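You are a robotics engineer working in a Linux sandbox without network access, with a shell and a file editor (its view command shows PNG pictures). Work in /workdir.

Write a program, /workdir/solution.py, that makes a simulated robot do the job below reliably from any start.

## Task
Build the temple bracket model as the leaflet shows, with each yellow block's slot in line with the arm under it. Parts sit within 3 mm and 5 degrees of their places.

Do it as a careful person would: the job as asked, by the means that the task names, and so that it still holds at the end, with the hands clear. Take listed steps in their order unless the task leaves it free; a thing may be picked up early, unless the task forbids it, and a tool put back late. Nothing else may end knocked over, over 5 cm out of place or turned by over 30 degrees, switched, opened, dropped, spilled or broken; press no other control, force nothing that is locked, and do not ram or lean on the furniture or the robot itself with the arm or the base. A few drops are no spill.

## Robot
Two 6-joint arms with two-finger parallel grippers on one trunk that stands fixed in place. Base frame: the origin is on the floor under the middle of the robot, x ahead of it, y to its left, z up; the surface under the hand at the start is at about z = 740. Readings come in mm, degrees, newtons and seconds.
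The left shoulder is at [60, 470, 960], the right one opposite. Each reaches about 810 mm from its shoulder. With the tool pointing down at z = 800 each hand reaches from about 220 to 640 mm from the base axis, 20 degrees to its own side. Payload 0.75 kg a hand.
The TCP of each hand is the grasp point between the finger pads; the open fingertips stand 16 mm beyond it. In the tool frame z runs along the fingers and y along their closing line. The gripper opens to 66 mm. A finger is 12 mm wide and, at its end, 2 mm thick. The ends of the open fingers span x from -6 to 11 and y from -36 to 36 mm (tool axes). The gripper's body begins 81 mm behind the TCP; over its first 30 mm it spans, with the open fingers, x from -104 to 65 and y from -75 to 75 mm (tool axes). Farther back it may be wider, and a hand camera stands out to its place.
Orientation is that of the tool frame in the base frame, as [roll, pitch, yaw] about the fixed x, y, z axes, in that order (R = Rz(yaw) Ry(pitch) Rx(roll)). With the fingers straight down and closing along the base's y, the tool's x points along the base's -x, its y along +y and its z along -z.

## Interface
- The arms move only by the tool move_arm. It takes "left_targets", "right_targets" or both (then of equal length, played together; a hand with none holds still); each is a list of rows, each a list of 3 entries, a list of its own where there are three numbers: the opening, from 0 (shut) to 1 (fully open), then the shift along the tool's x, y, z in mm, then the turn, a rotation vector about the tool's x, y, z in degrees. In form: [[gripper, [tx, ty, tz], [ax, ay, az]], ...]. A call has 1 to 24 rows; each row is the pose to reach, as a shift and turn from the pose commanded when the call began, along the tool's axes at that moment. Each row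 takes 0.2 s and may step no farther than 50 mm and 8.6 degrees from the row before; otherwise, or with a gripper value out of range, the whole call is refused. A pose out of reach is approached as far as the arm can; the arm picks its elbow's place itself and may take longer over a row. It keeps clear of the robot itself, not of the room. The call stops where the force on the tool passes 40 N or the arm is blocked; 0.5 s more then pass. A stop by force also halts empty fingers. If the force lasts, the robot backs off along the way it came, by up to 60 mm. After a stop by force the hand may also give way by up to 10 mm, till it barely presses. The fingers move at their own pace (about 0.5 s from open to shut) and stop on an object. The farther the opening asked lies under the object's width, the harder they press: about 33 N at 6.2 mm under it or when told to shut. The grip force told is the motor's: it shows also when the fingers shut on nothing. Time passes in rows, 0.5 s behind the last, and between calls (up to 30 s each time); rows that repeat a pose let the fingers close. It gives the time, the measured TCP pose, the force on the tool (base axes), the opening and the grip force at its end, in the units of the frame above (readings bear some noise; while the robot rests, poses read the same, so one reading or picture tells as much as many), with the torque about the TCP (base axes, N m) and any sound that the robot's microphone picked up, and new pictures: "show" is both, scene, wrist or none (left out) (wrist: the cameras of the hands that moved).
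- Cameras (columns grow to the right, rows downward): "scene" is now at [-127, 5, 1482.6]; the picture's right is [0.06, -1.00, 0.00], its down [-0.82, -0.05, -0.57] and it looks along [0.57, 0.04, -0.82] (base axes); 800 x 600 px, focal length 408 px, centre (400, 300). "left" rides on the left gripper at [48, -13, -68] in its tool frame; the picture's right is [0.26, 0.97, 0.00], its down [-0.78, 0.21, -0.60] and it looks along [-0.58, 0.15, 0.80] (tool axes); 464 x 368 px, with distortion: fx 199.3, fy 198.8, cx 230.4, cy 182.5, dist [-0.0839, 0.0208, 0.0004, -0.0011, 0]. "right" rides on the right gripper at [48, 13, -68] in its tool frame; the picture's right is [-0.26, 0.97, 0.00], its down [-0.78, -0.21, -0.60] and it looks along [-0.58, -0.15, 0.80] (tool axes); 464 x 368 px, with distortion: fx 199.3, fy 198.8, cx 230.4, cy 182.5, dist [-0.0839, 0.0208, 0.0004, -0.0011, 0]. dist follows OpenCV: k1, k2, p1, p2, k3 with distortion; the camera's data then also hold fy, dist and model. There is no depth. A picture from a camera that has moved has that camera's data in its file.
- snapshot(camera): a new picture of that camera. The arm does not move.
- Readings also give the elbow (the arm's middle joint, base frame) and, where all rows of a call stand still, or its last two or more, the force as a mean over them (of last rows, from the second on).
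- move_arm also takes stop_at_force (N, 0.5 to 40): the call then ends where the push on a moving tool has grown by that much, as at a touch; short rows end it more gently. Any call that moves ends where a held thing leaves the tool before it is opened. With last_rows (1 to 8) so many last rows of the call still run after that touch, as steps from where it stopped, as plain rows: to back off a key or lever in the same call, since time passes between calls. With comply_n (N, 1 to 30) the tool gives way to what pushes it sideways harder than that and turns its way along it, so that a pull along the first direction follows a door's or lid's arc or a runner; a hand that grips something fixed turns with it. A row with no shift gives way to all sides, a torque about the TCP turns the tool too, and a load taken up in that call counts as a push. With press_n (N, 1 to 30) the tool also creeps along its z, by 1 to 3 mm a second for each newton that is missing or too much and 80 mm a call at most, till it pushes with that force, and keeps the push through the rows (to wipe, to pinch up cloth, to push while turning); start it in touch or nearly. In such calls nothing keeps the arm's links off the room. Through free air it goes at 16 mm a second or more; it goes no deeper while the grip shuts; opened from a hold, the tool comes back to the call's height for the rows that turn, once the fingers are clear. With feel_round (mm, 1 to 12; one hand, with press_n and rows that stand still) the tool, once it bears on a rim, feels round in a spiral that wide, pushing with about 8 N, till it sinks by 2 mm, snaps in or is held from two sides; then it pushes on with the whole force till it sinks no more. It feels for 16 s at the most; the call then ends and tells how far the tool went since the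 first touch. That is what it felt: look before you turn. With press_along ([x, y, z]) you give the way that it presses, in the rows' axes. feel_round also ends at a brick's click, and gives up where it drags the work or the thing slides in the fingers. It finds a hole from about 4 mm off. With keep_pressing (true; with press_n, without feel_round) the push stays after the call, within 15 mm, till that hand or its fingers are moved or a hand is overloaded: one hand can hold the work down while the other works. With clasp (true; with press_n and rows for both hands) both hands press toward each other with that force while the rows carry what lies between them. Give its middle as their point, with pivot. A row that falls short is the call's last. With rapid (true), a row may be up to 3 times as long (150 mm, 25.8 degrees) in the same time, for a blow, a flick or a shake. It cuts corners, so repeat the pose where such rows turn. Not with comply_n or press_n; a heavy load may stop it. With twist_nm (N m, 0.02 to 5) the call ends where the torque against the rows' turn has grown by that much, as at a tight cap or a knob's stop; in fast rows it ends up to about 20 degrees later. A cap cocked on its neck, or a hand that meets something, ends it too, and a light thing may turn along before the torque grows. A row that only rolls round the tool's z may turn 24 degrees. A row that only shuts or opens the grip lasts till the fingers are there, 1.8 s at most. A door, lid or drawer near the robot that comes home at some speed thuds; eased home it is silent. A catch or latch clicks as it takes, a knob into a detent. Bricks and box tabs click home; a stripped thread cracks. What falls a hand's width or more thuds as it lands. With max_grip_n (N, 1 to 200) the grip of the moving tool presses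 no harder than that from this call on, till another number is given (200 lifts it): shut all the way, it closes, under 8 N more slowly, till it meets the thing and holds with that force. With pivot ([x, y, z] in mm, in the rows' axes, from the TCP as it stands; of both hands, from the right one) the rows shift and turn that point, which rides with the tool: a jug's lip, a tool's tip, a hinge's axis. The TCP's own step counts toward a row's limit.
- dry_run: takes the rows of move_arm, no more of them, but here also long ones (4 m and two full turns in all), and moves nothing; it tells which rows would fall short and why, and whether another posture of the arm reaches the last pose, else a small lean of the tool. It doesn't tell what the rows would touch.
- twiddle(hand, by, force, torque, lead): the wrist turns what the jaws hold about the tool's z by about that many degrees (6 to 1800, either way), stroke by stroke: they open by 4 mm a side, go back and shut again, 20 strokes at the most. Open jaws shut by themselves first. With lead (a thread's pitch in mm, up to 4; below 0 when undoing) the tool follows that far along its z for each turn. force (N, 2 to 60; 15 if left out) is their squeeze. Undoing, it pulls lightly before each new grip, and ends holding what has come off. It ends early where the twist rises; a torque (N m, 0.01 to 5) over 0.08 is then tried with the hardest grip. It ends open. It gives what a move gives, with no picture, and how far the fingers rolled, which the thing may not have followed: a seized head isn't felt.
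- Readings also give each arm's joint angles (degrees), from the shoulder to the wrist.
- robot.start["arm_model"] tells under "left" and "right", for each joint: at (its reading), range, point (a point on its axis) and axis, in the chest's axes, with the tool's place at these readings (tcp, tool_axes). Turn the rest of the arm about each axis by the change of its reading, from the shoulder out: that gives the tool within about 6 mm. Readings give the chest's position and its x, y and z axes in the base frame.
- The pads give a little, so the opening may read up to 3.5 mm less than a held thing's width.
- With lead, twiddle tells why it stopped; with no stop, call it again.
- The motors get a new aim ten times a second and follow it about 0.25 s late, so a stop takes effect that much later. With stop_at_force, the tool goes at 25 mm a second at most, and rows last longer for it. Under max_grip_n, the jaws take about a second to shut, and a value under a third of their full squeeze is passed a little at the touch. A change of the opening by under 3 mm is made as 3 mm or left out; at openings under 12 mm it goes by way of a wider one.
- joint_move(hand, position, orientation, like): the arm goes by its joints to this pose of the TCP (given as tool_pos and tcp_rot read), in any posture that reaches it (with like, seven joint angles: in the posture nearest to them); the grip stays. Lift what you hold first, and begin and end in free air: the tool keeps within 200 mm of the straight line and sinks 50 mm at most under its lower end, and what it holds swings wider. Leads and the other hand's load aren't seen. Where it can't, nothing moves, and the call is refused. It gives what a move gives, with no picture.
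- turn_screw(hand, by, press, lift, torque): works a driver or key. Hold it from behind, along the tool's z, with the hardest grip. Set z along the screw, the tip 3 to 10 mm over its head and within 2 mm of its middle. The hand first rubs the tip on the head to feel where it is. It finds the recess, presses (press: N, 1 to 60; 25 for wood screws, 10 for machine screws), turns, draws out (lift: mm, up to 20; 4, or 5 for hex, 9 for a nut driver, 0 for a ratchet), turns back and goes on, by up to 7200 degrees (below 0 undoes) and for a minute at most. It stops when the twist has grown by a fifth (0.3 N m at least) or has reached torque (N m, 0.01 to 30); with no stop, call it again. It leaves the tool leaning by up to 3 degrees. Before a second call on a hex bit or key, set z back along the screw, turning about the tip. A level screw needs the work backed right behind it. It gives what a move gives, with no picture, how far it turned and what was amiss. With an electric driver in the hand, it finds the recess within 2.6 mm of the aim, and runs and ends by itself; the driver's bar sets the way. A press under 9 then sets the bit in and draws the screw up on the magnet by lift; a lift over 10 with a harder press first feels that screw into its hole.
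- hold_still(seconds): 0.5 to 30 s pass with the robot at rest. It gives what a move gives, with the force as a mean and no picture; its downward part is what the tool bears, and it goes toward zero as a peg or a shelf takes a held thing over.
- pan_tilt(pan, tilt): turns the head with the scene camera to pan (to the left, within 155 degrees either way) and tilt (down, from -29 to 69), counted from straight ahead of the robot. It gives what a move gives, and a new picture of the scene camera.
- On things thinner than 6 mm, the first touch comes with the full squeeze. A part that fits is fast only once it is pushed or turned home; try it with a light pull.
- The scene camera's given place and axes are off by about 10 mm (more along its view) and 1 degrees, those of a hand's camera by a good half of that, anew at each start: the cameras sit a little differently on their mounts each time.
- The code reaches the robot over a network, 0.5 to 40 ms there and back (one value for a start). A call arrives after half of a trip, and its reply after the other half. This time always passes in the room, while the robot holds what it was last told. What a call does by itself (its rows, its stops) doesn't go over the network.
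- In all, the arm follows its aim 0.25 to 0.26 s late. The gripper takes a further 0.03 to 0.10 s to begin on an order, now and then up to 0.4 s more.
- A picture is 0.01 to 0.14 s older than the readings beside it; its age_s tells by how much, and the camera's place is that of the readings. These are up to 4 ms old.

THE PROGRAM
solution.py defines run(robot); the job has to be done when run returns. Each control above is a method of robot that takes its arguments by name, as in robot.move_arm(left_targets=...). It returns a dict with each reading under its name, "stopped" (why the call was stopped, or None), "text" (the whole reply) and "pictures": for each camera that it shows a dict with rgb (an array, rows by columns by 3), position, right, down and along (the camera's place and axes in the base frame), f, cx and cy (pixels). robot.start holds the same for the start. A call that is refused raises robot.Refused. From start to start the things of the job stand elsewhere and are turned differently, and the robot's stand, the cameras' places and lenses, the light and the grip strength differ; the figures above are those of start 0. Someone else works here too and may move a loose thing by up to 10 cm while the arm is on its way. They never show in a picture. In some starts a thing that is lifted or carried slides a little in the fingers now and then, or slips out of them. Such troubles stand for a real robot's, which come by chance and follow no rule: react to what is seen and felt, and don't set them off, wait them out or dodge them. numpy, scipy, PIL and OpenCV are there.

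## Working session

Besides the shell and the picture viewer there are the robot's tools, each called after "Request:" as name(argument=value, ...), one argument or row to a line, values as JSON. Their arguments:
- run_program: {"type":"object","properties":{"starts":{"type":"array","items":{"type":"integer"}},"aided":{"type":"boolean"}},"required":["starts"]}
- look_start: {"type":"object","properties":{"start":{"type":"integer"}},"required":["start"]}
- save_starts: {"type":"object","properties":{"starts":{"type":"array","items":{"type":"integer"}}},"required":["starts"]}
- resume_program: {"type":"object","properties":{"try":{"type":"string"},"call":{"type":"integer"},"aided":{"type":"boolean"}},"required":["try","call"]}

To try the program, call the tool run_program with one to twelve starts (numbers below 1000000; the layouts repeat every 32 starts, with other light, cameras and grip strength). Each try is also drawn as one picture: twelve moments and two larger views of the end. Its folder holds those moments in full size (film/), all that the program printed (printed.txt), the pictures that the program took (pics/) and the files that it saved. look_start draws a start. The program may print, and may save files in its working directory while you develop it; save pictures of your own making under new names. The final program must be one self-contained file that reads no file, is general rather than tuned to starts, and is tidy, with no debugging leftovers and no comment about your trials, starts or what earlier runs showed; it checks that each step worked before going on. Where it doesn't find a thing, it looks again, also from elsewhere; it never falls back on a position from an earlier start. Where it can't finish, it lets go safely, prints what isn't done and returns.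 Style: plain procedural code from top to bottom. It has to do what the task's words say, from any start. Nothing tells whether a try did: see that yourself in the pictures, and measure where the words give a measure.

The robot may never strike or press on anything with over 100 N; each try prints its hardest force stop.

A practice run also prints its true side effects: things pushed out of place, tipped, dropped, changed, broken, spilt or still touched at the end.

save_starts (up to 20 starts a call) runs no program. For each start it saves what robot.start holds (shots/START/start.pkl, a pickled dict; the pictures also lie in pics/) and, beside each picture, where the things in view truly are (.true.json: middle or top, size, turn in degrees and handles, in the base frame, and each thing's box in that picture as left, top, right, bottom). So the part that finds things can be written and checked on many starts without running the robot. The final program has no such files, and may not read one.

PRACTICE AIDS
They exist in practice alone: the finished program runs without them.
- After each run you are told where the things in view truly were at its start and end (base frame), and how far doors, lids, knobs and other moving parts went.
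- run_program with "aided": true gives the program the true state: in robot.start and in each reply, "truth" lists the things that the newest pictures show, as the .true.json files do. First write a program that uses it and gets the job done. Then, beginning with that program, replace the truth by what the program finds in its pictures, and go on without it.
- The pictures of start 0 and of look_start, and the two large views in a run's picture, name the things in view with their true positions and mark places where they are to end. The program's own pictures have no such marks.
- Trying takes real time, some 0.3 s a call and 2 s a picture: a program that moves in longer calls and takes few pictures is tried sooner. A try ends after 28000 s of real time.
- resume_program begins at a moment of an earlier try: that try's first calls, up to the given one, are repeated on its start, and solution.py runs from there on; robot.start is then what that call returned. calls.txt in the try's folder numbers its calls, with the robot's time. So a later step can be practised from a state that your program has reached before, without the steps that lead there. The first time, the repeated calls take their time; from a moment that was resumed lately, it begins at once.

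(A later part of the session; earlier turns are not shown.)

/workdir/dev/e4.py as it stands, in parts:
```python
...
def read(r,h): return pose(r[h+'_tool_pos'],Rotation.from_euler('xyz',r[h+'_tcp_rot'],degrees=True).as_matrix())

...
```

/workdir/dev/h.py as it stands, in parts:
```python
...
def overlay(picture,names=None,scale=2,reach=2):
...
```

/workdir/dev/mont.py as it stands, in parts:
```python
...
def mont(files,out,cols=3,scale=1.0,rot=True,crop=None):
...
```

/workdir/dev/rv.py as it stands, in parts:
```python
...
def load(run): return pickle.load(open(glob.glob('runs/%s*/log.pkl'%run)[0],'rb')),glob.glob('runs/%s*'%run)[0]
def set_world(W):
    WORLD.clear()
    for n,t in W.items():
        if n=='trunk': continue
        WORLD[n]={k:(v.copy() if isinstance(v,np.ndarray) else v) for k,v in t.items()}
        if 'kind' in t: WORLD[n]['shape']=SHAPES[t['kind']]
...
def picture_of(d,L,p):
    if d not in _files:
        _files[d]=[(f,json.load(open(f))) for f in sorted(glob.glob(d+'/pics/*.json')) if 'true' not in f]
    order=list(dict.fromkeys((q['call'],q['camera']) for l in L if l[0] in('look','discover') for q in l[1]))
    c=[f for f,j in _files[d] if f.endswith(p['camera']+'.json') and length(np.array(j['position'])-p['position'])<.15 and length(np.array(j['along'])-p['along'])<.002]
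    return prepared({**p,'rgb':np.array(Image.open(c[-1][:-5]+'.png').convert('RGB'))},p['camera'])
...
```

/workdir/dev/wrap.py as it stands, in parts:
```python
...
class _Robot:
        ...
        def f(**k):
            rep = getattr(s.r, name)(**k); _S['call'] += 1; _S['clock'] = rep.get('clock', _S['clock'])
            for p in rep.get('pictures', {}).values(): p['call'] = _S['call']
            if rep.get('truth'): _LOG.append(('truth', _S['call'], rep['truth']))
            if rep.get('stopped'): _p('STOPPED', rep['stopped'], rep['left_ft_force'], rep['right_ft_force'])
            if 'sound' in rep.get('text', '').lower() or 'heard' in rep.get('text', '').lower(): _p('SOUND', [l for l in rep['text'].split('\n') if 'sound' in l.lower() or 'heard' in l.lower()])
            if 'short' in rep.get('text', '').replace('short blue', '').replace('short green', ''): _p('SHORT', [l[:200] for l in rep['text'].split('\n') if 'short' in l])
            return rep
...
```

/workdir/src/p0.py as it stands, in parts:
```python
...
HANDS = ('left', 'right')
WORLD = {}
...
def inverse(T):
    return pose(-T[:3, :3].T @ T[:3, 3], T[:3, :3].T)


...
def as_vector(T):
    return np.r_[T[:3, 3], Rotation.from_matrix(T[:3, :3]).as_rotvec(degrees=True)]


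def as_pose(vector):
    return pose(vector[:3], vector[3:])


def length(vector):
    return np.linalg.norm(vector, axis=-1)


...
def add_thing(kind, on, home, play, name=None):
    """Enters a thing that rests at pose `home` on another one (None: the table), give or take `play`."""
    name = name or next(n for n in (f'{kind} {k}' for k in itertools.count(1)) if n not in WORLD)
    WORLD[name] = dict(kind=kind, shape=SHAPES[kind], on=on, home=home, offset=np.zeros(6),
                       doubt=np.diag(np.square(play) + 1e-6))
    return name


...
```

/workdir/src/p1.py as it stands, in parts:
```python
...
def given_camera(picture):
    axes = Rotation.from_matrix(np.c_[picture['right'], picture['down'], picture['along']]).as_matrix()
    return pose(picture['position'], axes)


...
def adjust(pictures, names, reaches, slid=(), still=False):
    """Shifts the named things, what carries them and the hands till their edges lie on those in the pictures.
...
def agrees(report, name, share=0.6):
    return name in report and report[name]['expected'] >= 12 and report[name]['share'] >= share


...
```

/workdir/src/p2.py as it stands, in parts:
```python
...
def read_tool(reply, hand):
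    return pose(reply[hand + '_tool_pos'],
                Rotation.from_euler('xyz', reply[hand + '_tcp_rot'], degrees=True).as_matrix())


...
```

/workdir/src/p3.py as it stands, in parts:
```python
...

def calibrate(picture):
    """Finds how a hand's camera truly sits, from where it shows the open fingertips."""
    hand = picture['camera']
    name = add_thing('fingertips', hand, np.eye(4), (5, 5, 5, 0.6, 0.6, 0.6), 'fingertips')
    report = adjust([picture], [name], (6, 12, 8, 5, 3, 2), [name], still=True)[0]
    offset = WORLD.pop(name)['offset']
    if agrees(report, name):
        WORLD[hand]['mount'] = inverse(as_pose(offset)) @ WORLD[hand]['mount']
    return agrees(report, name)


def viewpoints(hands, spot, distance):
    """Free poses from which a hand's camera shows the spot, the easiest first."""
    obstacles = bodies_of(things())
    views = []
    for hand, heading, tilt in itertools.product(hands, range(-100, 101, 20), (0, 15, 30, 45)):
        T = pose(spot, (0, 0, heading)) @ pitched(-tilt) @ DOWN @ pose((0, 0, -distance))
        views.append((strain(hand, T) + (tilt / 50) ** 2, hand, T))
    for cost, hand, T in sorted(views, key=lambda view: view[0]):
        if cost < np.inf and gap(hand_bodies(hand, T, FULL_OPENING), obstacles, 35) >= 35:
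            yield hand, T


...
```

```bash
cd /workdir && cat src/p5.py; cat dev/mk.sh; ls dev
```

```text
# ---------------------------------------------------------------- building

SEAT_PLAY = {kind: {'column': (0.3, 0.3, 0.7, 0.4, 0.4, 1.2), 'capital': (0.3, 0.3, 0.7, 0.5, 0.5, 1.5),
                    'block': (0.3, 0.3, 0.3, 0.7, 0.7, 3)}.get(kind, (1.2, 0.4, 0.4, 0.5, 0.6, 0.7)) for kind in PARTS}


def leaflet_steps():
    """Name, kind, carrier, pose on the carrier, and the depth by which the part sinks into its joint."""
    steps = [('the column', 'column', 'base', pose((0, 0, BASE_TOP - COLUMN_FOOT)), COLUMN_FOOT),
             ('the capital', 'capital', 'the column', pose((0, 0, COLUMN_TOP)), 11)]
    below = None
    for size, half in ARM_HALVES.items():
        for colour, heading in (('blue', 90), ('green', 0)):
            if below:
                joint = f'the {below} {colour}', pose((0, 0, 30)), 8 if colour == 'blue' else 10
            else:
                joint = 'the capital', pose((0, 0, 17), (0, 0, heading)), 12
            steps.append((f'the {size} {colour}', f'{size} {colour}', *joint))
        for end, colour, side in (('far', 'green', 1), ('right', 'blue', -1), ('left', 'blue', 1), ('near', 'green', -1)):
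            steps.append((f'the {end} block on the {size} {colour}', 'block', f'the {size} {colour}',
                          pose((side * (half - 12), 0, 20)), 6))
        below = size
    return steps


def move_in_map(part, on, T, play, name=None):
    """Enters a part anew: at pose T, carried by `on`."""
    kind = WORLD.pop(part)['kind']
    return add_thing(kind, on, inverse(pose_of(on)) @ T, play, name)


def forget(part):
    """Takes a part out of the map, with all that it carries."""
    for name in [name for name in things() if part in lineage(name)]:
        del WORLD[name]


def see_held(robot, hand, part):
    if not agrees(look(robot, [hand])[1], part, 0.45):
        raise Setback(f'the {part} is not seen in the fingers')


def pick(robot, hand, part, grasp, relabelled):
    """Takes a part with the given grasp and lifts it; from then on that grasp counts as `relabelled`."""
    kind = WORLD[part]['kind']
    width = GRIP_WIDTHS[kind]
    clear = min(WORLD[part]['shape']['high'][2] - apply(grasp, FINGERTIP)[:, 2].min(), 36) + 6
    park(robot, other_hand(hand))
    WORLD[hand]['opening'] = min(width + 2 * FINGER_ROOM, FULL_OPENING)
    travel(robot, hand, raised(pose_of(part) @ grasp, clear + 25))
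    for height, slack in ((clear, (1.5, 4, 2)), (1.5, (1.5, 3, 2))):
        if not agrees(look(robot, [hand], part)[1], part, 0.55):
            forget(part)
            raise Setback(f'the {part} is not where it was')
        settle(robot, hand, raised(pose_of(part) @ grasp, height), slack)
    look(robot, [hand])
    settle(robot, hand, raised(pose_of(part) @ grasp, 0.5), (1.3, 1.7, 1.5))
    set_fingers(robot, hand, 0)
    if not width - 4.5 < WORLD[hand]['width'] < width + 2:
        forget(part)
        raise Setback(f'the fingers did not close on the {part}')
    in_hand = aligned(inverse(pose_of(hand)) @ pose_of(part) @ grasp @ inverse(relabelled), 1)
    in_hand[1, 3] -= apply(in_hand, relabelled[:3, 3])[1]
    closing = abs(in_hand[1, :3])
    part = move_in_map(part, hand, pose_of(hand) @ in_hand, np.r_[1.5 - 1.1 * closing, 1 + 2 * closing])
    glide(robot, hand, raised(pose_of(hand), 35))
    see_held(robot, hand, part)
    return part


def tool_for(part, T):
    """The tool's pose that brings a held part to T."""
    return T @ inverse(WORLD[part]['home'])


def release(robot, hand, part, on, T, play, name=None):
    width = GRIP_WIDTHS[WORLD[part]['kind']]
    part = move_in_map(part, on, T, play, name)
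    for room in (2, FINGER_ROOM):
        set_fingers(robot, hand, width + 2 * room)
    glide(robot, hand, raised(pose_of(hand), 38))
    return part


def set_down(robot, hand, part, T):
    """Leaves a held part on the table at pose T."""
    travel(robot, hand, raised(tool_for(part, T), 30))
    look(robot, [hand])
    settle(robot, part, raised(T, 6), (3, 3, 2))
    for push in range(5):
        if pose_of(part)[2, 3] < T[2, 3] + 1.5:
            break
        nudge(robot, part, raised(T, -push), (3, 1, 2), free=False)
    T = levelled(WORLD[part]['shape'], pose_of(part))
    part = release(robot, hand, part, None, T, table_play(T, 3, 5))
    look(robot, [hand], part)
    return part


def misfit(part, seat):
    """How far a part is off its seat: sideways at its joints, in height, and in angle."""
    span = max(0, WORLD[part]['shape']['high'][0] - 30)
    off = inverse(seat) @ pose_of(part)
    shifts = apply(off, [(span, 0, 0), (-span, 0, 0)]) - [(span, 0, 0), (-span, 0, 0)]
    return abs(shifts[:, :2]).max(), off[2, 3], length(as_vector(off)[3:])


def insert(robot, hand, part, carrier, home, depth):
    """Lines a held part up over its joint and lowers it in, looking after each move.

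    The model gives way to a push of a newton, so the hand goes only a little beyond where the part stops.
    A part that stops on the chamfers of its joint slides home when it is let go.
    """
    hover = 24 if 'green' in WORLD[part]['kind'] else depth + 4
    tilt = 0.45 + 40 / WORLD[part]['shape']['radius']
    travel(robot, hand, raised(tool_for(part, pose_of(carrier) @ home), hover + 18))
    rest, before, stalls = None, np.inf, 0
    for _ in range(30):
        see_held(robot, hand, part)
        seat = pose_of(carrier) @ home
        side, height, angle = misfit(part, seat)
        rest = seat if rest is None or height > depth + 1.5 else rest
        level = pose_of(part)[2, 3] - rest[2, 3]
        stalls = stalls + 1 if height > before - 1 else 0
        blocked = stalls >= 2 or height - level > 2.5
        entered = height < depth - 2.5
        if height < 2.5 or blocked and (entered or side < 1.4 and height < depth - 0.3):
            settle(robot, part, raised(rest, level), (0.8, 3, tilt), 2 * entered)
            return
        if not blocked and (entered or side < (1.5 if height < depth + 1 else 1) and angle < 1.5 * tilt and height < hover + 4):
            aim = max(0.5, level - 7) if entered else max(depth - 4, level - 9)
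            nudge(robot, part, raised(rest, aim), (0.7, 1.5, tilt), free=False)
            before = height
        else:
            settle(robot, part, raised(rest, hover if height > hover - 6 else depth + 4), (0.7, 2.5, tilt))
            before = np.inf
    raise Setback(f'the {part} does not go into its joint')


def seated(robot, hand, name):
    """Whether a part that was just let go sits in its place. If not, the map shows it as it lies."""
    thing = WORLD[name]
    play, thing['doubt'] = thing['doubt'], np.diag(np.square([3, 3, 4, 8, 8, 8.0]))
    if not agrees(look(robot, [hand], name)[1], name):
        forget(name)
        raise Setback(f'{name} is not seen in its place')
    side, height, angle = misfit(name, pose_of(thing['on']) @ thing['home'])
    if side < 1.8 and abs(height) < 2.5 and angle < 4:
        thing.update(doubt=play, seated=True)
        return True
    return False


def make_room(robot):
    """Moves the parts that the growing model would hem in to open spots, as soon as there are any."""
    for part in loose_parts():
        kind = WORLD[part]['kind']
        due = [step for step in steps_left() if step[1] == kind]
        if due and kind != steps_left()[0][1] and hemmed_in(part, due[0]):
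            picks = cheapest(all_holds(part, pose_of(part)), 3)
            later = [(0, hand, cheapest(grasp_styles(kind), 1)[0][1]) for hand in HANDS]
            for cost, hand, grasp, relabelled, spot in plan_relay(part, picks, later, model_before(due[-1])):
                if cost < picks[0][0] + 1.5:
                    set_down(robot, hand, pick(robot, hand, part, grasp, relabelled), spot)


def build_step(robot, name, kind, carrier, home, depth):
    candidates = [name] if name in WORLD else sorted(
        (n for n in things() if WORLD[n]['kind'] == kind and 'base' not in lineage(n)),
        key=lambda n: (not hemmed_in(n, leaflet_steps()[-1]), length(pose_of(n)[:2, 3] - pose_of('base')[:2, 3])))
    if not candidates:
        raise Setback(f'no {kind} was found')
    for _ in range(6):
        part, _, hand, grasp, relabelled, spot = plan(candidates, pose_of(carrier) @ home)
        part = pick(robot, hand, part, grasp, relabelled)
        if spot is not None:
            candidates = [set_down(robot, hand, part, spot)]
            continue
        insert(robot, hand, part, carrier, home, depth)
        candidates = [release(robot, hand, part, carrier, pose_of(carrier) @ home, SEAT_PLAY[kind], name)]
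        if seated(robot, hand, name):
            return
    raise Setback(f'{name} does not stay in its place')


def free_hands(robot):
    """Lifts both hands clear. What they hold is left on a free spot of the table."""
    for hand in HANDS:
        if pose_of(hand)[2, 3] < 990:
            if not held_by(hand) and WORLD[hand]['opening'] == 0:
                set_fingers(robot, hand, WORLD[hand]['width'] + 2 * FINGER_ROOM)
            glide(robot, hand, pulled_in(hand, raised(pose_of(hand), 35)))
        for part in held_by(hand):
            hold = [(0, hand, inverse(WORLD[part]['home']))]
            spots = plan_relay(part, hold, hold)
            if not spots:
                raise Setback(f'there is no room to put the {part} down')
            set_down(robot, hand, part, spots[0][-1] @ spots[0][3] @ WORLD[part]['home'])


def steps_left():
    return [step for step in leaflet_steps() if not WORLD.get(step[0], {}).get('seated')]


def run(robot):
    WORLD.clear()
    for hand in HANDS:
        enter_hand(hand, robot.start)
    add_thing('table', None, pose((0, 0, TABLE)), np.zeros(6), 'table')
    find_fixtures(robot)
    for hand in HANDS:
        find_bearings(robot, hand)
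    for _ in range(6):
        try:
            free_hands(robot)
            find_parts(robot)
            for step in steps_left():
                make_room(robot)
                build_step(robot, *step)
            break
        except Setback as setback:
            print(f'{setback}; looking again')
    free_hands(robot)
    for hand in HANDS:
        park(robot, hand)
#!/bin/bash
cd /workdir; cat src/p*.py > solution.py
[ "$1" != final ] && cat dev/wrap.py >> solution.py
[ -n "$2" ] && echo "$2" >> solution.py
python3 -c "exec(open('solution.py').read())" && wc -l solution.py
cad.py
e1.py
e2.py
e3.py
e4.py
e5.py
e6.py
fitpar.py
h.py
head0.py
ins.py
kin.py
m2.py
mk.sh
mont.py
par.json
rv.py
sum.sh
t1.py
t10.py
t11.py
t12.py
t13.py
t14.py
t2.py
t3.py
t4.py
t5.py
t6.py
t7.py
t8.py
t9.py
tr.sh
u1.py
u2.py
u3.py
u4.py
u5.py
u6.py
v0.py
views.pkl
w1.py
w2.py
w3.py
w4.py
w5.py
w6.py
w7.py
w8.py
w9.py
wrap.py
x1.py
x2.py
x3.py
x4.py
x5.py
x6.py
x7.py
x8.py
```

```bash
cd /workdir && cat dev/wrap.py; echo ------; cat dev/h.py; echo ------; cat dev/rv.py; echo -----; cat dev/x8.py; echo ----; cat dev/sum.sh dev/tr.sh; echo ----; cat dev/ins.py; ls; ls tries 2>/dev/null | tail -30
```

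```text
# ======== dev wrapper
import pickle as _pk, time as _tm, traceback as _tb
np.set_printoptions(precision=1, suppress=True, linewidth=220)
_LOG = []; _OUT = []; _S = dict(call=0, depth=0, clock=0)
def _p(*a): _OUT.append('[%d %.0f] ' % (_S['call'], _S['clock']) + ' '.join(str(x) for x in a))
def _state():
    return {n: {k: (v.copy() if isinstance(v, np.ndarray) else v) for k, v in t.items() if k != 'shape'} for n, t in WORLD.items()}
def _short(n): return n.replace('the ', '').replace(' block on ', '/').replace('short ', 's').replace('middle ', 'm').replace('long ', 'l').replace('block ', 'k').replace('blue', 'B').replace('green', 'G').replace(' ', '')
class _Robot:
    def __init__(s, r): s.r = r; s.start = r.start; s.Refused = r.Refused
    def __getattr__(s, name):
        def f(**k):
            rep = getattr(s.r, name)(**k); _S['call'] += 1; _S['clock'] = rep.get('clock', _S['clock'])
            for p in rep.get('pictures', {}).values(): p['call'] = _S['call']
            if rep.get('truth'): _LOG.append(('truth', _S['call'], rep['truth']))
            if rep.get('stopped'): _p('STOPPED', rep['stopped'], rep['left_ft_force'], rep['right_ft_force'])
            if 'sound' in rep.get('text', '').lower() or 'heard' in rep.get('text', '').lower(): _p('SOUND', [l for l in rep['text'].split('\n') if 'sound' in l.lower() or 'heard' in l.lower()])
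            if 'short' in rep.get('text', '').replace('short blue', '').replace('short green', ''): _p('SHORT', [l[:200] for l in rep['text'].split('\n') if 'short' in l])
            return rep
        return f
def _slim(p): return {k: v for k, v in p.items() if k not in ('image', 'matches', 'rgb')}
_explain = explain
def explain(pictures, suspect=None):
    before = _state(); T0 = {p['camera']: pose_of(p['camera']) for p in pictures}; t = _tm.process_time()
    rep = _explain(pictures, suspect)
    _LOG.append(('look', [_slim(p) for p in pictures], before, _state(), suspect, rep))
    _p('  look', *[(h[0], str(as_vector(inverse(T) @ pose_of(h)))) for h, T in T0.items()], '%.1fs' % (_tm.process_time() - t),
       ' '.join('%s:%d/%.2f' % (_short(n), r['expected'], r['share']) for n, r in rep.items() if r['expected'] > 8 and (r['share'] < .75 or n == suspect or WORLD[n]['on'] in HANDS)))
    return rep
_discover = discover
def discover(picture, *a, **k):
    before = _state(); _discover(picture, *a, **k)
    _LOG.append(('discover', [_slim(picture)], before, _state(), a, None))
    _p('  discover', picture['camera'], [(_short(n), str(as_vector(pose_of(n))[[0, 1, 5]])) for n in WORLD if n not in before])
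_glide = glide
def glide(robot, hand, T):
    d = T[:3, 3] - pose_of(hand)[:3, 3]; _glide(robot, hand, T)
    _p('    glide', d, 'err', offset_from(T, pose_of(hand)))
_nudge = nudge
def nudge(robot, name, T, slack, free=True):
    d = T[:3, 3] - pose_of(name)[:3, 3]; _nudge(robot, name, T, slack, free)
    _p('    nudge', d, 'err', offset_from(T, pose_of(name)), '' if free else 'contact')
_follow = follow
def follow(robot, hand, route, free=True):
    q0 = WORLD[hand]['joints']; _follow(robot, hand, route, free)
    if WORLD[hand]['command'] is None: _p('DESYNC', WORLD[hand]['joints'] - route[-1])
    _LOG.append(('move', hand, q0, route[-1], WORLD[hand]['joints'], None if WORLD[hand]['command'] is None else backward(hand, WORLD[hand]['command']), len(route), free))
_misfit = misfit
def misfit(part, seat):
    m = _misfit(part, seat); _p('   misfit', as_vector(inverse(seat) @ pose_of(part)), 'side %.1f' % m[0]); return m
_plan = plan
def plan(c, seat):
    t = _tm.process_time(); _LOG.append(('plan', _S['call'], _state(), list(c), seat)); r = _plan(c, seat); G = r[3]
    _p(' plan', r[0], as_vector(pose_of(r[0]))[[0, 1, 5]], 'cost %.1f' % r[1], r[2], 'tcp', G[:3, 3], 'z', G[:3, 2], 'relay', None if r[5] is None else as_vector(r[5])[[0, 1, 5]], '%.1fs' % (_tm.process_time() - t))
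    return r
def _traced(name, show=lambda *a: ''):
    f = globals()[name]
    def g(robot, *a, **k):
        _p(name, show(*a)); _LOG.append(('call', _S['call'], name, _state(), a))
        try: return f(robot, *a, **k)
        except Setback as e:
            _p('SETBACK in', name, e); raise
    globals()[name] = g
for _n in ('make_room', 'pick', 'set_down', 'insert', 'release', 'seated', 'free_hands', 'find_parts', 'find_bearings'): _traced(_n)
_traced('build_step', lambda *a: '=========== ' + a[0])
_traced('travel', lambda h, T: (h, str(T[:3, 3]), str(joints_for(h, T))))
_run = run
def run(robot):
    try: _run(_Robot(robot))
    except Exception:
        _p(_tb.format_exc()); print(_tb.format_exc()[-600:])
    finally:
        _LOG.append(('end', _S['call'], _state()))
        open('trace.txt', 'w').write('\n'.join(_OUT) + '\n'); _pk.dump(_LOG, open('log.pkl', 'wb'))
        print('placed', 20 - len(steps_left()), 'calls', _S['call'], 'cpu %.0f' % _tm.process_time())
------
import sys,glob,pickle,json,time
sys.path.insert(0,'/workdir/dev')
import numpy as np, cv2
np.set_printoptions(precision=2,suppress=True,linewidth=200)
for _f in sorted(glob.glob('/workdir/src/p*.py')): exec(compile(open(_f).read(),_f,'exec'),globals())
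if 'GRIPS' not in globals(): GRIPS={k:1 for k in SHAPES if SHAPES[k]['colour'] not in (None,'grey','dark')}
from m2 import pics
from mont import mont
def overlay(picture,names=None,scale=2,reach=2):
    names=names or in_view([picture])
    im=cv2.resize(picture['rgb'],None,fx=scale,fy=scale,interpolation=cv2.INTER_CUBIC)
    if not names: return im
    points,along,owner,colour,outline,trust=visible_edges(picture,seen_bodies(picture,names),len(names))
    if len(points):
        pixels=project(picture,points)
        tangent = project(picture, points + 0.05 * along) - pixels
        across = tangent[:, ::-1] * (-1, 1) / length(tangent)[:, None]
        off,w,fi=find_edges(picture,pixels,across,colour,outline,reach); w=w*fi
        for p,o,ww,ol in zip(pixels,off,w,outline):
            good=abs(o)<.9 and ww>.08
            c=((0,255,255) if ol else (255,255,255)) if good else ((255,0,255) if ol else (120,120,255))
            cv2.circle(im,tuple(((p+.5)*scale*16-8).astype(int).tolist()),10,c,-1,cv2.LINE_AA,4)
    return im
def fmt(rep): return ' '.join('%s:%d/%.2f'%(n,r['expected'],r['share']) for n,r in rep.items())
------
"""replay viewer: rv.py RUN call [call...]  (suffix r: refit with the present code)"""
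from h import *
from PIL import Image
def load(run): return pickle.load(open(glob.glob('runs/%s*/log.pkl'%run)[0],'rb')),glob.glob('runs/%s*'%run)[0]
def set_world(W):
    WORLD.clear()
    for n,t in W.items():
        if n=='trunk': continue
        WORLD[n]={k:(v.copy() if isinstance(v,np.ndarray) else v) for k,v in t.items()}
        if 'kind' in t: WORLD[n]['shape']=SHAPES[t['kind']]
_files={}
def picture_of(d,L,p):
    if d not in _files:
        _files[d]=[(f,json.load(open(f))) for f in sorted(glob.glob(d+'/pics/*.json')) if 'true' not in f]
    order=list(dict.fromkeys((q['call'],q['camera']) for l in L if l[0] in('look','discover') for q in l[1]))
    c=[f for f,j in _files[d] if f.endswith(p['camera']+'.json') and length(np.array(j['position'])-p['position'])<.15 and length(np.array(j['along'])-p['along'])<.002]
    return prepared({**p,'rgb':np.array(Image.open(c[-1][:-5]+'.png').convert('RGB'))},p['camera'])
def entry(L,call,kind='look'):
    return [l for l in L if l[0]==kind and l[1][0]['call']>=call][0]
if __name__=='__main__':
    L,d=load(sys.argv[1]); ims=[]
    for a in sys.argv[2:]:
        l=entry(L,int(a.rstrip('rdbn')),'discover' if 'd' in a else 'look'); P=[picture_of(d,L,p) for p in l[1]]
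        if 'r' in a: set_world(l[2]); print(fmt(explain(P,l[4])))
        else: set_world(l[2 if 'b' in a else 3])
        ims+=[overlay(p) if 'n' not in a else cv2.resize(p['rgb'],None,fx=2,fy=2,interpolation=cv2.INTER_CUBIC) for p in P]
    mont(ims,'pics/a.png',2 if len(ims)<5 else 3,1 if len(ims)<3 else .8 if len(ims)<5 else .66)
-----
from rv import *
ims=[]
for run in sys.argv[1:]:
  L,d=load(run)
  start=pickle.load(open('shots/%s/start.pkl'%run.split('start')[1],'rb'))
  for hand in HANDS:
    ls=[l for l in L if l[0]=='look' and l[1][0]['camera']==hand][:2]
    for k,l in enumerate(ls):
        set_world(l[2]); P=picture_of(d,L,l[1][0]); used=WORLD[hand]['mount'].copy()
        m0=inverse(read_tool(start,hand))@given_camera(start['pictures'][hand]); WORLD[hand]['mount']=m0; WORLD[hand]['known']=False
        ok=calibrate(P); n=add_thing('fingertips',hand,np.eye(4),np.zeros(6),'fingertips')
        r=adjust([P],[n],(2,),still=True)[0][n]
        print(run,hand,k,ok,as_vector(WORLD[hand]['mount']@inverse(m0)),'used',as_vector(used@inverse(m0))[:3],'%d %.2f'%(r['expected'],r['share']),'w %.1f'%WORLD[hand]['width'])
        if len(ims)<2: ims.append(overlay(P,[n])[:500])
mont(ims,'pics/a.png',2,.8)
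----
#!/bin/bash
# sum.sh RUNPREFIX : setbacks of each start with the step they were in
for d in /workdir/runs/$1*; do echo "== $(basename $d) $(tail -1 $d/printed.txt)"
awk '/=====/{step=$0; sub(/.*=== the /,"",step); sub(/ block on the /,"/",step)} /SETBACK in/{m=$0; sub(/.*SETBACK in [a-z_]* /,"",m); if ($1!=last) print "  " $1, "<" step ">", $5, m; last=$1} /SOUND|Error/{print "  " substr($0,1,150)}' $d/trace.txt | head -${2:-8} | cut -c1-150; done
#!/bin/bash
# tr.sh RUN from to [pattern to drop]
awk -F'[][ ]' -v a=$2 -v b=$3 '$2>=a && $2<=b' /workdir/runs/$1/trace.txt | grep -v "${4:-XXXX}" | sed -e 's/  */ /g' -e 's/\[ /[/g' -e "s/[()']//g" | cut -c1-${W:-130}
----
import sys,glob,re,collections
import numpy as np
R=collections.defaultdict(list)
for pre in sys.argv[1:]:
  for d in sorted(glob.glob('/workdir/runs/%s*'%pre)):
    step=None;n=0;last=None;mode=None
    for l in open(d+'/trace.txt'):
        if '=====' in l: step=l.split('the ',1)[1].strip(); step='block' if 'block' in step else step
        w=l.split()
        if len(w)<3: continue
        if w[2]=='insert': mode='i';n=0
        if w[2]=='seated': mode='s'; R[step].append([d.split('start')[1],n,last,None])
        if w[2]=='misfit':
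            v=np.array(re.findall(r'-?\d+\.\d*',l.split('misfit')[1]),float)
            if mode=='i': n+=1; last=v
            elif mode=='s': R[step][-1][3]=v
for k,v in R.items():
    ok=[r for r in v if r[3] is not None and r[3][6]<1.8 and abs(r[3][2])<2.5]
    print(k,len(v),'ok',len(ok),'looks %.1f max %d'%(np.mean([r[1] for r in v]),max(r[1] for r in v)),'heights',sorted(int(round(r[2][2])) for r in v) if k!='block' else np.bincount([max(0,int(round(r[2][2]))) for r in v]).tolist())
    for r in v:
        if not any(r is o for o in ok): print('    bad',r[0],r[1],r[2],r[3])
dev
pics
runs
shots
solution.py
src
start0
```

```bash
cd /workdir/dev && cd .. && PYTHONPATH=dev python3 dev/x8.py 021_start3 020_start0 020_start1 020_start2 020_start13 021_start4 021_start5 021_start6 021_start7 021_start8 021_start9 021_start19
```

```text
Traceback (most recent call last):
  File "/workdir/dev/x8.py", line 1, in <module>
    from rv import *
  File "/workdir/dev/rv.py", line 2, in <module>
    from h import *
  File "/workdir/dev/h.py", line 3, in <module>
    import numpy as np, cv2
ModuleNotFoundError: No module named 'cv2'
```

View /workdir/pics/a.png

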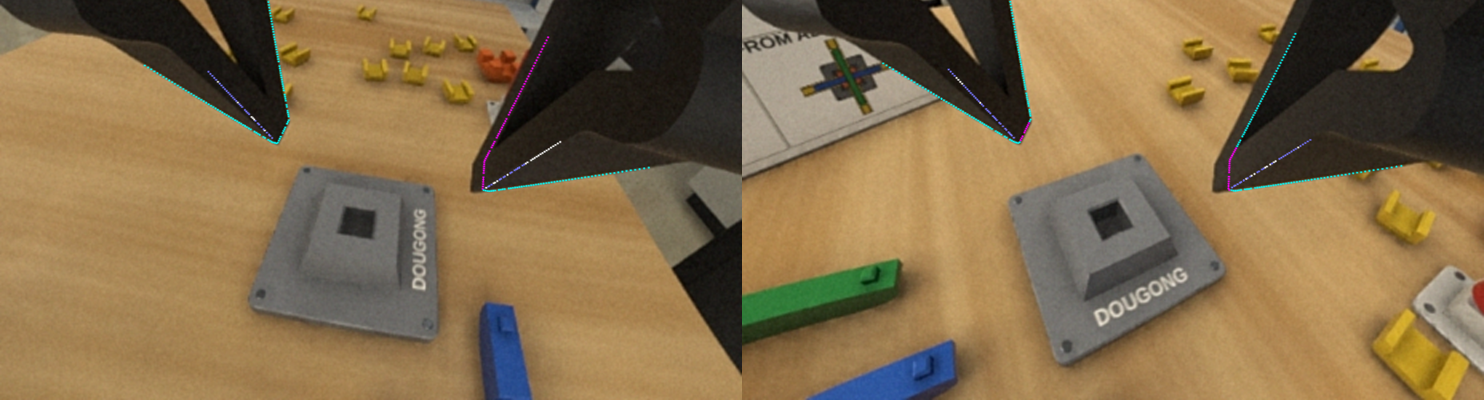

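```bash
cd /workdir && echo $PYTHONPATH; python3 dev/x8.py 021_start3 020_start0 020_start1 020_start2 020_start13 021_start4 021_start5 021_start6 021_start7 021_start8 021_start9 021_start19
```

```text
021_start3 left 0 True [ 3.68  0.24 -7.45 -0.01  0.09  0.73] used [ 3.68  0.24 -7.45] 224 0.75 w 65.9
021_start3 left 1 True [ 3.15  0.91 -5.86  0.06  0.05  1.02] used [ 3.68  0.24 -7.45] 233 0.88 w 65.9
021_start3 right 0 True [-5.11  2.53 -2.6   0.03  0.03 -0.47] used [-5.11  2.53 -2.6 ] 224 0.92 w 65.9
021_start3 right 1 True [-5.19  2.59 -2.48  0.23 -0.03 -0.33] used [-5.11  2.53 -2.6 ] 222 0.95 w 65.9
020_start0 left 0 True [-0.44 -8.7  -0.83 -0.1  -0.43 -0.25] used [-0.44 -8.7  -0.83] 238 0.99 w 66.0
020_start0 left 1 True [-0.43 -8.7  -0.82 -0.11 -0.42 -0.26] used [-0.44 -8.7  -0.83] 239 1.00 w 66.0
020_start0 right 0 True [-8.08  0.19  5.58  0.33  0.5  -0.31] used [-8.08  0.19  5.58] 233 0.99 w 66.0
020_start0 right 1 True [-8.1   0.21  5.63  0.36  0.5  -0.28] used [-8.08  0.19  5.58] 237 0.97 w 66.0
020_start1 left 0 True [-1.37  3.47  3.62 -0.53  0.47  0.16] used [-1.37  3.47  3.62] 236 0.96 w 66.0
020_start1 left 1 True [-1.39  3.44  3.64 -0.61  0.44  0.11] used [-1.37  3.47  3.62] 239 1.00 w 66.0
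020_start1 right 0 True [-4.5   2.02 -6.5   0.83 -0.36  0.01] used [-4.5   2.02 -6.5 ] 226 0.97 w 66.0
020_start1 right 1 True [-4.5   2.   -6.53  0.76 -0.41 -0.03] used [-4.5   2.02 -6.5 ] 214 0.97 w 66.0
020_start2 left 0 True [ 8.   -5.56 -4.64 -0.32  0.24 -0.2 ] used [ 8.   -5.56 -4.64] 229 0.97 w 66.0
020_start2 left 1 True [ 8.   -5.55 -4.61 -0.31  0.25 -0.21] used [ 8.   -5.56 -4.64] 230 1.00 w 66.0
020_start2 right 0 True [ 0.69 -4.79  4.58 -0.09 -0.05  0.46] used [ 0.69 -4.79  4.58] 243 0.99 w 66.0
020_start2 right 1 True [ 0.7  -4.78  4.58 -0.09 -0.04  0.47] used [ 0.69 -4.79  4.58] 243 1.00 w 66.0
020_start13 left 0 True [ 4.34  4.66 -5.85  0.46  0.11 -0.51] used [ 4.34  4.66 -5.85] 227 0.95 w 65.9
020_start13 left 1 True [ 4.32  4.67 -5.73  0.47  0.14 -0.5 ] used [ 4.34  4.66 -5.85] 228 0.98 w 65.9
020_start13 right 0 True [ 0.83  1.15 -0.48  0.83  0.04  0.32] used [ 0.83  1.15 -0.48] 227 0.98 w 65.9
020_start13 right 1 True [ 0.85  1.15 -0.46  0.88  0.07  0.33] used [ 0.83  1.15 -0.48] 231 0.99 w 65.9
021_start4 left 0 True [-1.88 -1.49  7.96  0.62 -0.01 -0.39] used [-1.88 -1.49  7.96] 238 0.97 w 66.0
021_start4 left 1 True [-1.87 -1.49  7.97  0.6  -0.02 -0.41] used [-1.88 -1.49  7.96] 243 1.00 w 66.0
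021_start4 right 0 True [ 5.21 -0.08  3.95 -0.07  0.63  1.41] used [ 5.21 -0.08  3.95] 227 0.75 w 66.0
021_start4 right 1 True [ 4.96 -0.18  3.51 -0.18 -0.18  1.37] used [ 5.21 -0.08  3.95] 230 0.78 w 66.0
021_start5 left 0 True [-1.97  1.79  0.77 -0.23  0.02 -0.03] used [-1.97  1.79  0.77] 237 1.00 w 66.1
021_start5 left 1 True [-1.98  1.77  0.8  -0.27  0.01 -0.06] used [-1.97  1.79  0.77] 241 0.98 w 66.1
021_start5 right 0 True [-5.26 -2.65  2.98  0.01  0.41  0.35] used [-5.26 -2.65  2.98] 237 0.99 w 66.1
021_start5 right 1 True [-5.27 -2.64  3.    0.01  0.36  0.36] used [-5.26 -2.65  2.98] 236 0.98 w 66.1
021_start6 left 0 True [-2.97  2.37  9.73 -0.4  -0.14 -0.26] used [-2.97  2.37  9.73] 238 1.00 w 65.9
021_start6 left 1 True [-2.98  2.36  9.73 -0.42 -0.15 -0.27] used [-2.97  2.37  9.73] 235 0.99 w 65.9
021_start6 right 0 True [-2.31 -2.09  3.69 -0.24 -0.27 -0.29] used [-2.31 -2.09  3.69] 237 0.99 w 65.9
021_start6 right 1 True [-2.33 -2.06  3.71 -0.19 -0.25 -0.24] used [-2.31 -2.09  3.69] 228 0.95 w 65.9
021_start7 left 0 True [ 5.06  0.16 -4.57 -0.09 -0.1  -0.13] used [ 5.06  0.16 -4.57] 223 0.98 w 66.0
021_start7 left 1 True [ 5.06  0.13 -4.55 -0.09 -0.08 -0.16] used [ 5.06  0.16 -4.57] 233 0.96 w 66.0
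021_start7 right 0 True [ 1.06 -1.44  4.01 -0.49 -0.23  0.59] used [ 1.06 -1.44  4.01] 228 0.96 w 66.0
021_start7 right 1 True [ 1.07 -1.44  4.03 -0.46 -0.23  0.6 ] used [ 1.06 -1.44  4.03] 236 0.96 w 66.0
021_start8 left 0 True [-4.73 -4.36 -3.28 -0.14  0.08 -0.22] used [-4.73 -4.36 -3.28] 231 1.00 w 66.0
021_start8 left 1 True [-4.71 -4.36 -3.32 -0.12  0.12 -0.21] used [-4.73 -4.36 -3.28] 234 0.96 w 66.0
021_start8 right 0 True [-3.    4.92  7.   -0.26  0.33  0.01] used [-3.    4.92  7.  ] 244 0.97 w 66.0
021_start8 right 1 True [-2.96  4.89  6.97 -0.3   0.36 -0.02] used [-3.    4.92  7.  ] 245 1.00 w 66.0
021_start9 left 0 True [ 9.07 -5.24 -6.3  -0.55  0.47  0.65] used [ 9.07 -5.24 -6.3 ] 221 1.00 w 66.1
021_start9 left 1 True [ 9.06 -5.24 -6.25 -0.57  0.43  0.63] used [ 9.07 -5.24 -6.3 ] 222 0.97 w 66.1
021_start9 right 0 True [ 4.37 -2.85  4.12  0.48  0.42  0.07] used [ 4.37 -2.85  4.12] 238 0.98 w 66.1
021_start9 right 1 True [ 4.32 -2.79  4.14  0.6   0.36  0.17] used [ 4.37 -2.85  4.12] 226 0.94 w 66.1
021_start19 left 0 True [-0.33  3.28 -1.43 -0.96  0.02 -0.17] used [-0.33  3.28 -1.43] 242 1.00 w 65.9
021_start19 left 1 True [-0.33  3.28 -1.43 -0.94  0.04 -0.16] used [-0.33  3.28 -1.43] 240 1.00 w 65.9
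021_start19 right 0 True [-3.09 -0.42  2.8  -0.15 -0.09 -0.05] used [-3.09 -0.42  2.8 ] 242 0.98 w 65.9
021_start19 right 1 True [-3.09 -0.42  2.81 -0.15 -0.08 -0.04] used [-3.09 -0.42  2.8 ] 239 0.98 w 65.9
```

```bash
cd /workdir && python3 - <<'E'
import re
s=open('src/p3.py').read()
a=s.index('def calibrate'); b=s.index('def viewpoints')
s=s[:a]+'''def calibrate(picture):
    """Finds how a hand's camera truly sits, from where it shows the open fingertips."""
    hand, fits = picture['camera'], []
    name = add_thing('fingertips', hand, np.eye(4), (5, 5, 5, 0.6, 0.6, 0.6), 'fingertips')
    for distance in (-12, -6, 0, 6, 12):
        WORLD[name]['offset'] = np.r_[distance * WORLD[hand]['mount'][:3, 2], 0, 0, 0]
        report = adjust([picture], [name], (6, 12, 8, 5, 3, 2), [name], still=True)[0]
        fits.append((report[name]['share'] * agrees(report, name, 0.9), WORLD[name]['offset']))
    del WORLD[name]
    share, offset = max(fits, key=lambda fit: fit[0])
    if share:
        WORLD[hand]['mount'] = inverse(as_pose(offset)) @ WORLD[hand]['mount']
    return share > 0


'''+s[b:]
open('src/p3.py','w').write(s)
E
cat > dev/x9.py <<'E'
from rv import *
rng=np.random.default_rng(0)
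for run in sys.argv[1:]:
  L,d=load(run)
  start=pickle.load(open('shots/%s/start.pkl'%run.split('start')[1],'rb'))
  for hand in HANDS:
    ls=[l for l in L if l[0]=='look' and l[1][0]['camera']==hand][:2]
    out=[]
    for k,l in enumerate(ls):
        set_world(l[2]); P=picture_of(d,L,l[1][0])
        m0=inverse(read_tool(start,hand))@given_camera(start['pictures'][hand]); WORLD[hand]['mount']=m0; WORLD[hand]['known']=False
        ok=calibrate(P); good=WORLD[hand]['mount'].copy(); out.append((ok,as_vector(good@inverse(m0))[:3]))
        errs=[]
        for t in range(4):
            WORLD[hand]['mount']=good@as_pose(rng.normal(size=6)*(5,5,5,.5,.5,.5)); ok=calibrate(P)
            errs.append(length((WORLD[hand]['mount']@inverse(good))[:3,3]) if ok else -1)
        out.append(np.array(errs))
    print(run,hand,*out)
E
time python3 dev/x9.py 021_start3 020_start0 020_start1 020_start2 020_start13 021_start4 021_start5 021_start6 021_start7 021_start8 021_start9 021_start19
```

```text
021_start3 left (np.True_, array([  5.51,  -2.37, -13.16])) [0.01 0.08 0.05 0.03] (np.True_, array([  5.5 ,  -2.4 , -13.14])) [0.03 0.03 0.04 0.08]
021_start3 right (np.True_, array([-5.11,  2.53, -2.6 ])) [0.01 0.03 0.02 0.03] (np.True_, array([-5.19,  2.59, -2.48])) [0.07 0.04 0.05 0.02]
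020_start0 left (np.True_, array([-0.44, -8.7 , -0.84])) [0.05 0.02 0.02 0.07] (np.True_, array([-0.43, -8.7 , -0.83])) [0.03 0.03 0.07 0.04]
020_start0 right (np.True_, array([-8.09,  0.19,  5.58])) [0.03 0.02 0.01 0.03] (np.True_, array([-8.1 ,  0.2 ,  5.63])) [0.01 0.05 0.03 0.06]
020_start1 left (np.True_, array([-1.37,  3.47,  3.62])) [0.06 0.03 0.02 0.02] (np.True_, array([-1.39,  3.44,  3.64])) [0.03 0.05 0.06 0.06]
020_start1 right (np.True_, array([-4.5 ,  2.02, -6.49])) [0.03 0.04 0.06 0.06] (np.True_, array([-4.5 ,  2.  , -6.53])) [0.16 0.12 0.03 0.11]
020_start2 left (np.True_, array([ 8.  , -5.56, -4.64])) [0.07 0.05 0.08 0.03] (np.True_, array([ 8.  , -5.55, -4.61])) [0.01 0.02 0.05 0.08]
020_start2 right (np.True_, array([ 0.69, -4.79,  4.58])) [0.06 0.03 0.02 0.01] (np.True_, array([ 0.7 , -4.78,  4.58])) [0.04 0.01 0.01 0.05]
020_start13 left (np.True_, array([ 4.35,  4.67, -5.85])) [0.06 0.02 0.04 0.1 ] (np.True_, array([ 4.32,  4.67, -5.74])) [0.02 0.03 0.08 0.08]
020_start13 right (np.True_, array([ 0.83,  1.15, -0.48])) [0.2  0.06 0.08 0.15] (np.True_, array([ 0.85,  1.15, -0.46])) [0.1  0.09 0.07 0.23]
021_start4 left (np.True_, array([-1.88, -1.49,  7.96])) [0.05 0.04 0.02 0.07] (np.True_, array([-1.87, -1.49,  7.97])) [0.01 0.03 0.   0.05]
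021_start4 right (np.True_, array([ 9.83, -2.99, -8.36])) [-1.   -1.    0.08  0.08] (np.False_, array([-0., -0.,  0.])) [-1 -1 -1 -1]
021_start5 left (np.True_, array([-1.97,  1.79,  0.77])) [0.06 0.01 0.01 0.03] (np.True_, array([-1.98,  1.77,  0.8 ])) [0.04 0.03 0.07 0.07]
021_start5 right (np.True_, array([-5.26, -2.65,  2.98])) [0.03 0.01 0.03 0.02] (np.True_, array([-5.27, -2.64,  3.  ])) [0.03 0.03 0.04 0.01]
021_start6 left (np.True_, array([-2.97,  2.37,  9.73])) [0.03 0.07 0.05 0.07] (np.True_, array([-2.97,  2.36,  9.73])) [0.09 0.05 0.08 0.06]
021_start6 right (np.True_, array([-2.31, -2.09,  3.68])) [0.06 0.02 0.02 0.06] (np.True_, array([-2.33, -2.06,  3.7 ])) [0.05 0.07 0.02 0.02]
021_start7 left (np.True_, array([ 5.06,  0.16, -4.57])) [0.08 0.04 0.02 0.04] (np.True_, array([ 5.06,  0.13, -4.55])) [0.02 0.01 0.02 0.04]
021_start7 right (np.True_, array([ 1.06, -1.44,  4.01])) [0.06 0.01 0.04 0.05] (np.True_, array([ 1.07, -1.44,  4.03])) [0.04 0.04 0.01 0.03]
021_start8 left (np.True_, array([-4.73, -4.36, -3.28])) [0.02 0.02 0.01 0.02] (np.True_, array([-4.71, -4.36, -3.31])) [0.04 0.07 0.08 0.03]
021_start8 right (np.True_, array([-3.  ,  4.91,  6.99])) [0.03 0.03 0.02 0.04] (np.True_, array([-2.96,  4.89,  6.97])) [0.03 0.03 0.04 0.01]
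021_start9 left (np.True_, array([ 9.07, -5.24, -6.3 ])) [0.08 0.04 0.01 0.17] (np.True_, array([ 9.06, -5.24, -6.25])) [0.02 0.11 0.04 0.12]
021_start9 right (np.True_, array([ 4.37, -2.84,  4.13])) [0.04 0.04 0.02 0.03] (np.True_, array([ 4.32, -2.79,  4.14])) [0.04 0.1  0.02 0.06]
021_start19 left (np.True_, array([-0.33,  3.28, -1.43])) [0.04 0.05 0.04 0.09] (np.True_, array([-0.33,  3.28, -1.43])) [0.01 0.09 0.03 0.07]
021_start19 right (np.True_, array([-3.09, -0.43,  2.8 ])) [0.04 0.01 0.01 0.01] (np.True_, array([-3.09, -0.42,  2.81])) [0.01 0.01 0.05 0.01]
real	0m42.139s
user	0m41.676s
sys	0m0.119s
```

```bash
cd /workdir && cat > dev/x10.py <<'E'
from rv import *
run,hand=sys.argv[1:3]
L,d=load(run); ims=[]
start=pickle.load(open('shots/%s/start.pkl'%run.split('start')[1],'rb'))
ls=[l for l in L if l[0]=='look' and l[1][0]['camera']==hand][:2]
for k,l in enumerate(ls):
    set_world(l[2]); P=picture_of(d,L,l[1][0])
    m0=inverse(read_tool(start,hand))@given_camera(start['pictures'][hand]); WORLD[hand]['mount']=m0; WORLD[hand]['known']=False
    name = add_thing('fingertips', hand, np.eye(4), (5, 5, 5, 0.6, 0.6, 0.6), 'fingertips')
    fits=[]
    for distance in (-18,-12, -6, 0, 6, 12,18):
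        WORLD[name]['offset'] = np.r_[distance * WORLD[hand]['mount'][:3, 2], 0, 0, 0]
        report = adjust([P], [name], (6, 12, 8, 5, 3, 2), [name], still=True)[0]
        print(k,distance,WORLD[name]['offset'],report); fits.append((report[name]['share'],WORLD[name]['offset']))
    WORLD[name]['offset']=max(fits,key=lambda f:f[0])[1]
    ims.append(overlay(P,[name])[:500])
mont(ims,'pics/a.png',2,.8)
E
python3 dev/x10.py 021_start4 right
```

```text
0 -18 [-5.05  0.17 -3.86  0.02 -0.47 -1.49] {'fingertips': {'expected': np.float64(227.39999999999998), 'share': np.float64(0.7436235708003517), 'support': np.float64(149.88734259138)}}
0 -12 [-5.11  0.19 -3.98  0.05 -0.63 -1.43] {'fingertips': {'expected': np.float64(228.2), 'share': np.float64(0.7418930762489045), 'support': np.float64(151.12025286739808)}}
0 -6 [-5.13  0.2  -3.99  0.06 -0.63 -1.42] {'fingertips': {'expected': np.float64(228.2), 'share': np.float64(0.7418930762489045), 'support': np.float64(150.8323841527046)}}
0 0 [-5.16  0.21 -4.    0.07 -0.63 -1.41] {'fingertips': {'expected': np.float64(227.2), 'share': np.float64(0.7407570422535212), 'support': np.float64(149.9733658534009)}}
0 6 [-9.87  2.99  8.31 -0.28 -0.22  0.2 ] {'fingertips': {'expected': np.float64(208.20000000000002), 'share': np.float64(0.9005763688760806), 'support': np.float64(160.72242889981715)}}
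0 12 [-9.87  2.99  8.31 -0.28 -0.22  0.2 ] {'fingertips': {'expected': np.float64(208.20000000000002), 'share': np.float64(0.9005763688760806), 'support': np.float64(160.7619033002993)}}
0 18 [-9.87  2.99  8.31 -0.27 -0.22  0.21] {'fingertips': {'expected': np.float64(208.20000000000002), 'share': np.float64(0.9005763688760806), 'support': np.float64(160.7196113032056)}}
1 -18 [-4.98  0.27 -3.54  0.16  0.12 -1.39] {'fingertips': {'expected': np.float64(230.0), 'share': np.float64(0.7951304347826087), 'support': np.float64(150.64455841623712)}}
1 -12 [-4.98  0.28 -3.53  0.17  0.14 -1.38] {'fingertips': {'expected': np.float64(230.0), 'share': np.float64(0.7894782608695652), 'support': np.float64(149.82050814964458)}}
1 -6 [-4.97  0.3  -3.51  0.18  0.16 -1.37] {'fingertips': {'expected': np.float64(230.0), 'share': np.float64(0.7807826086956521), 'support': np.float64(147.78306625811382)}}
1 0 [-4.97  0.31 -3.49  0.18  0.18 -1.37] {'fingertips': {'expected': np.float64(230.8), 'share': np.float64(0.7685441941074522), 'support': np.float64(146.42287844680834)}}
1 6 [-4.96  0.32 -3.47  0.19  0.2  -1.36] {'fingertips': {'expected': np.float64(230.8), 'share': np.float64(0.7685441941074522), 'support': np.float64(146.60442256314565)}}
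1 12 [-4.95  0.33 -3.46  0.19  0.22 -1.35] {'fingertips': {'expected': np.float64(231.60000000000002), 'share': np.float64(0.7687392055267702), 'support': np.float64(146.55021798085653)}}
1 18 [-4.94  0.34 -3.44  0.19  0.23 -1.35] {'fingertips': {'expected': np.float64(231.60000000000002), 'share': np.float64(0.7644214162348875), 'support': np.float64(145.6872848747298)}}
```

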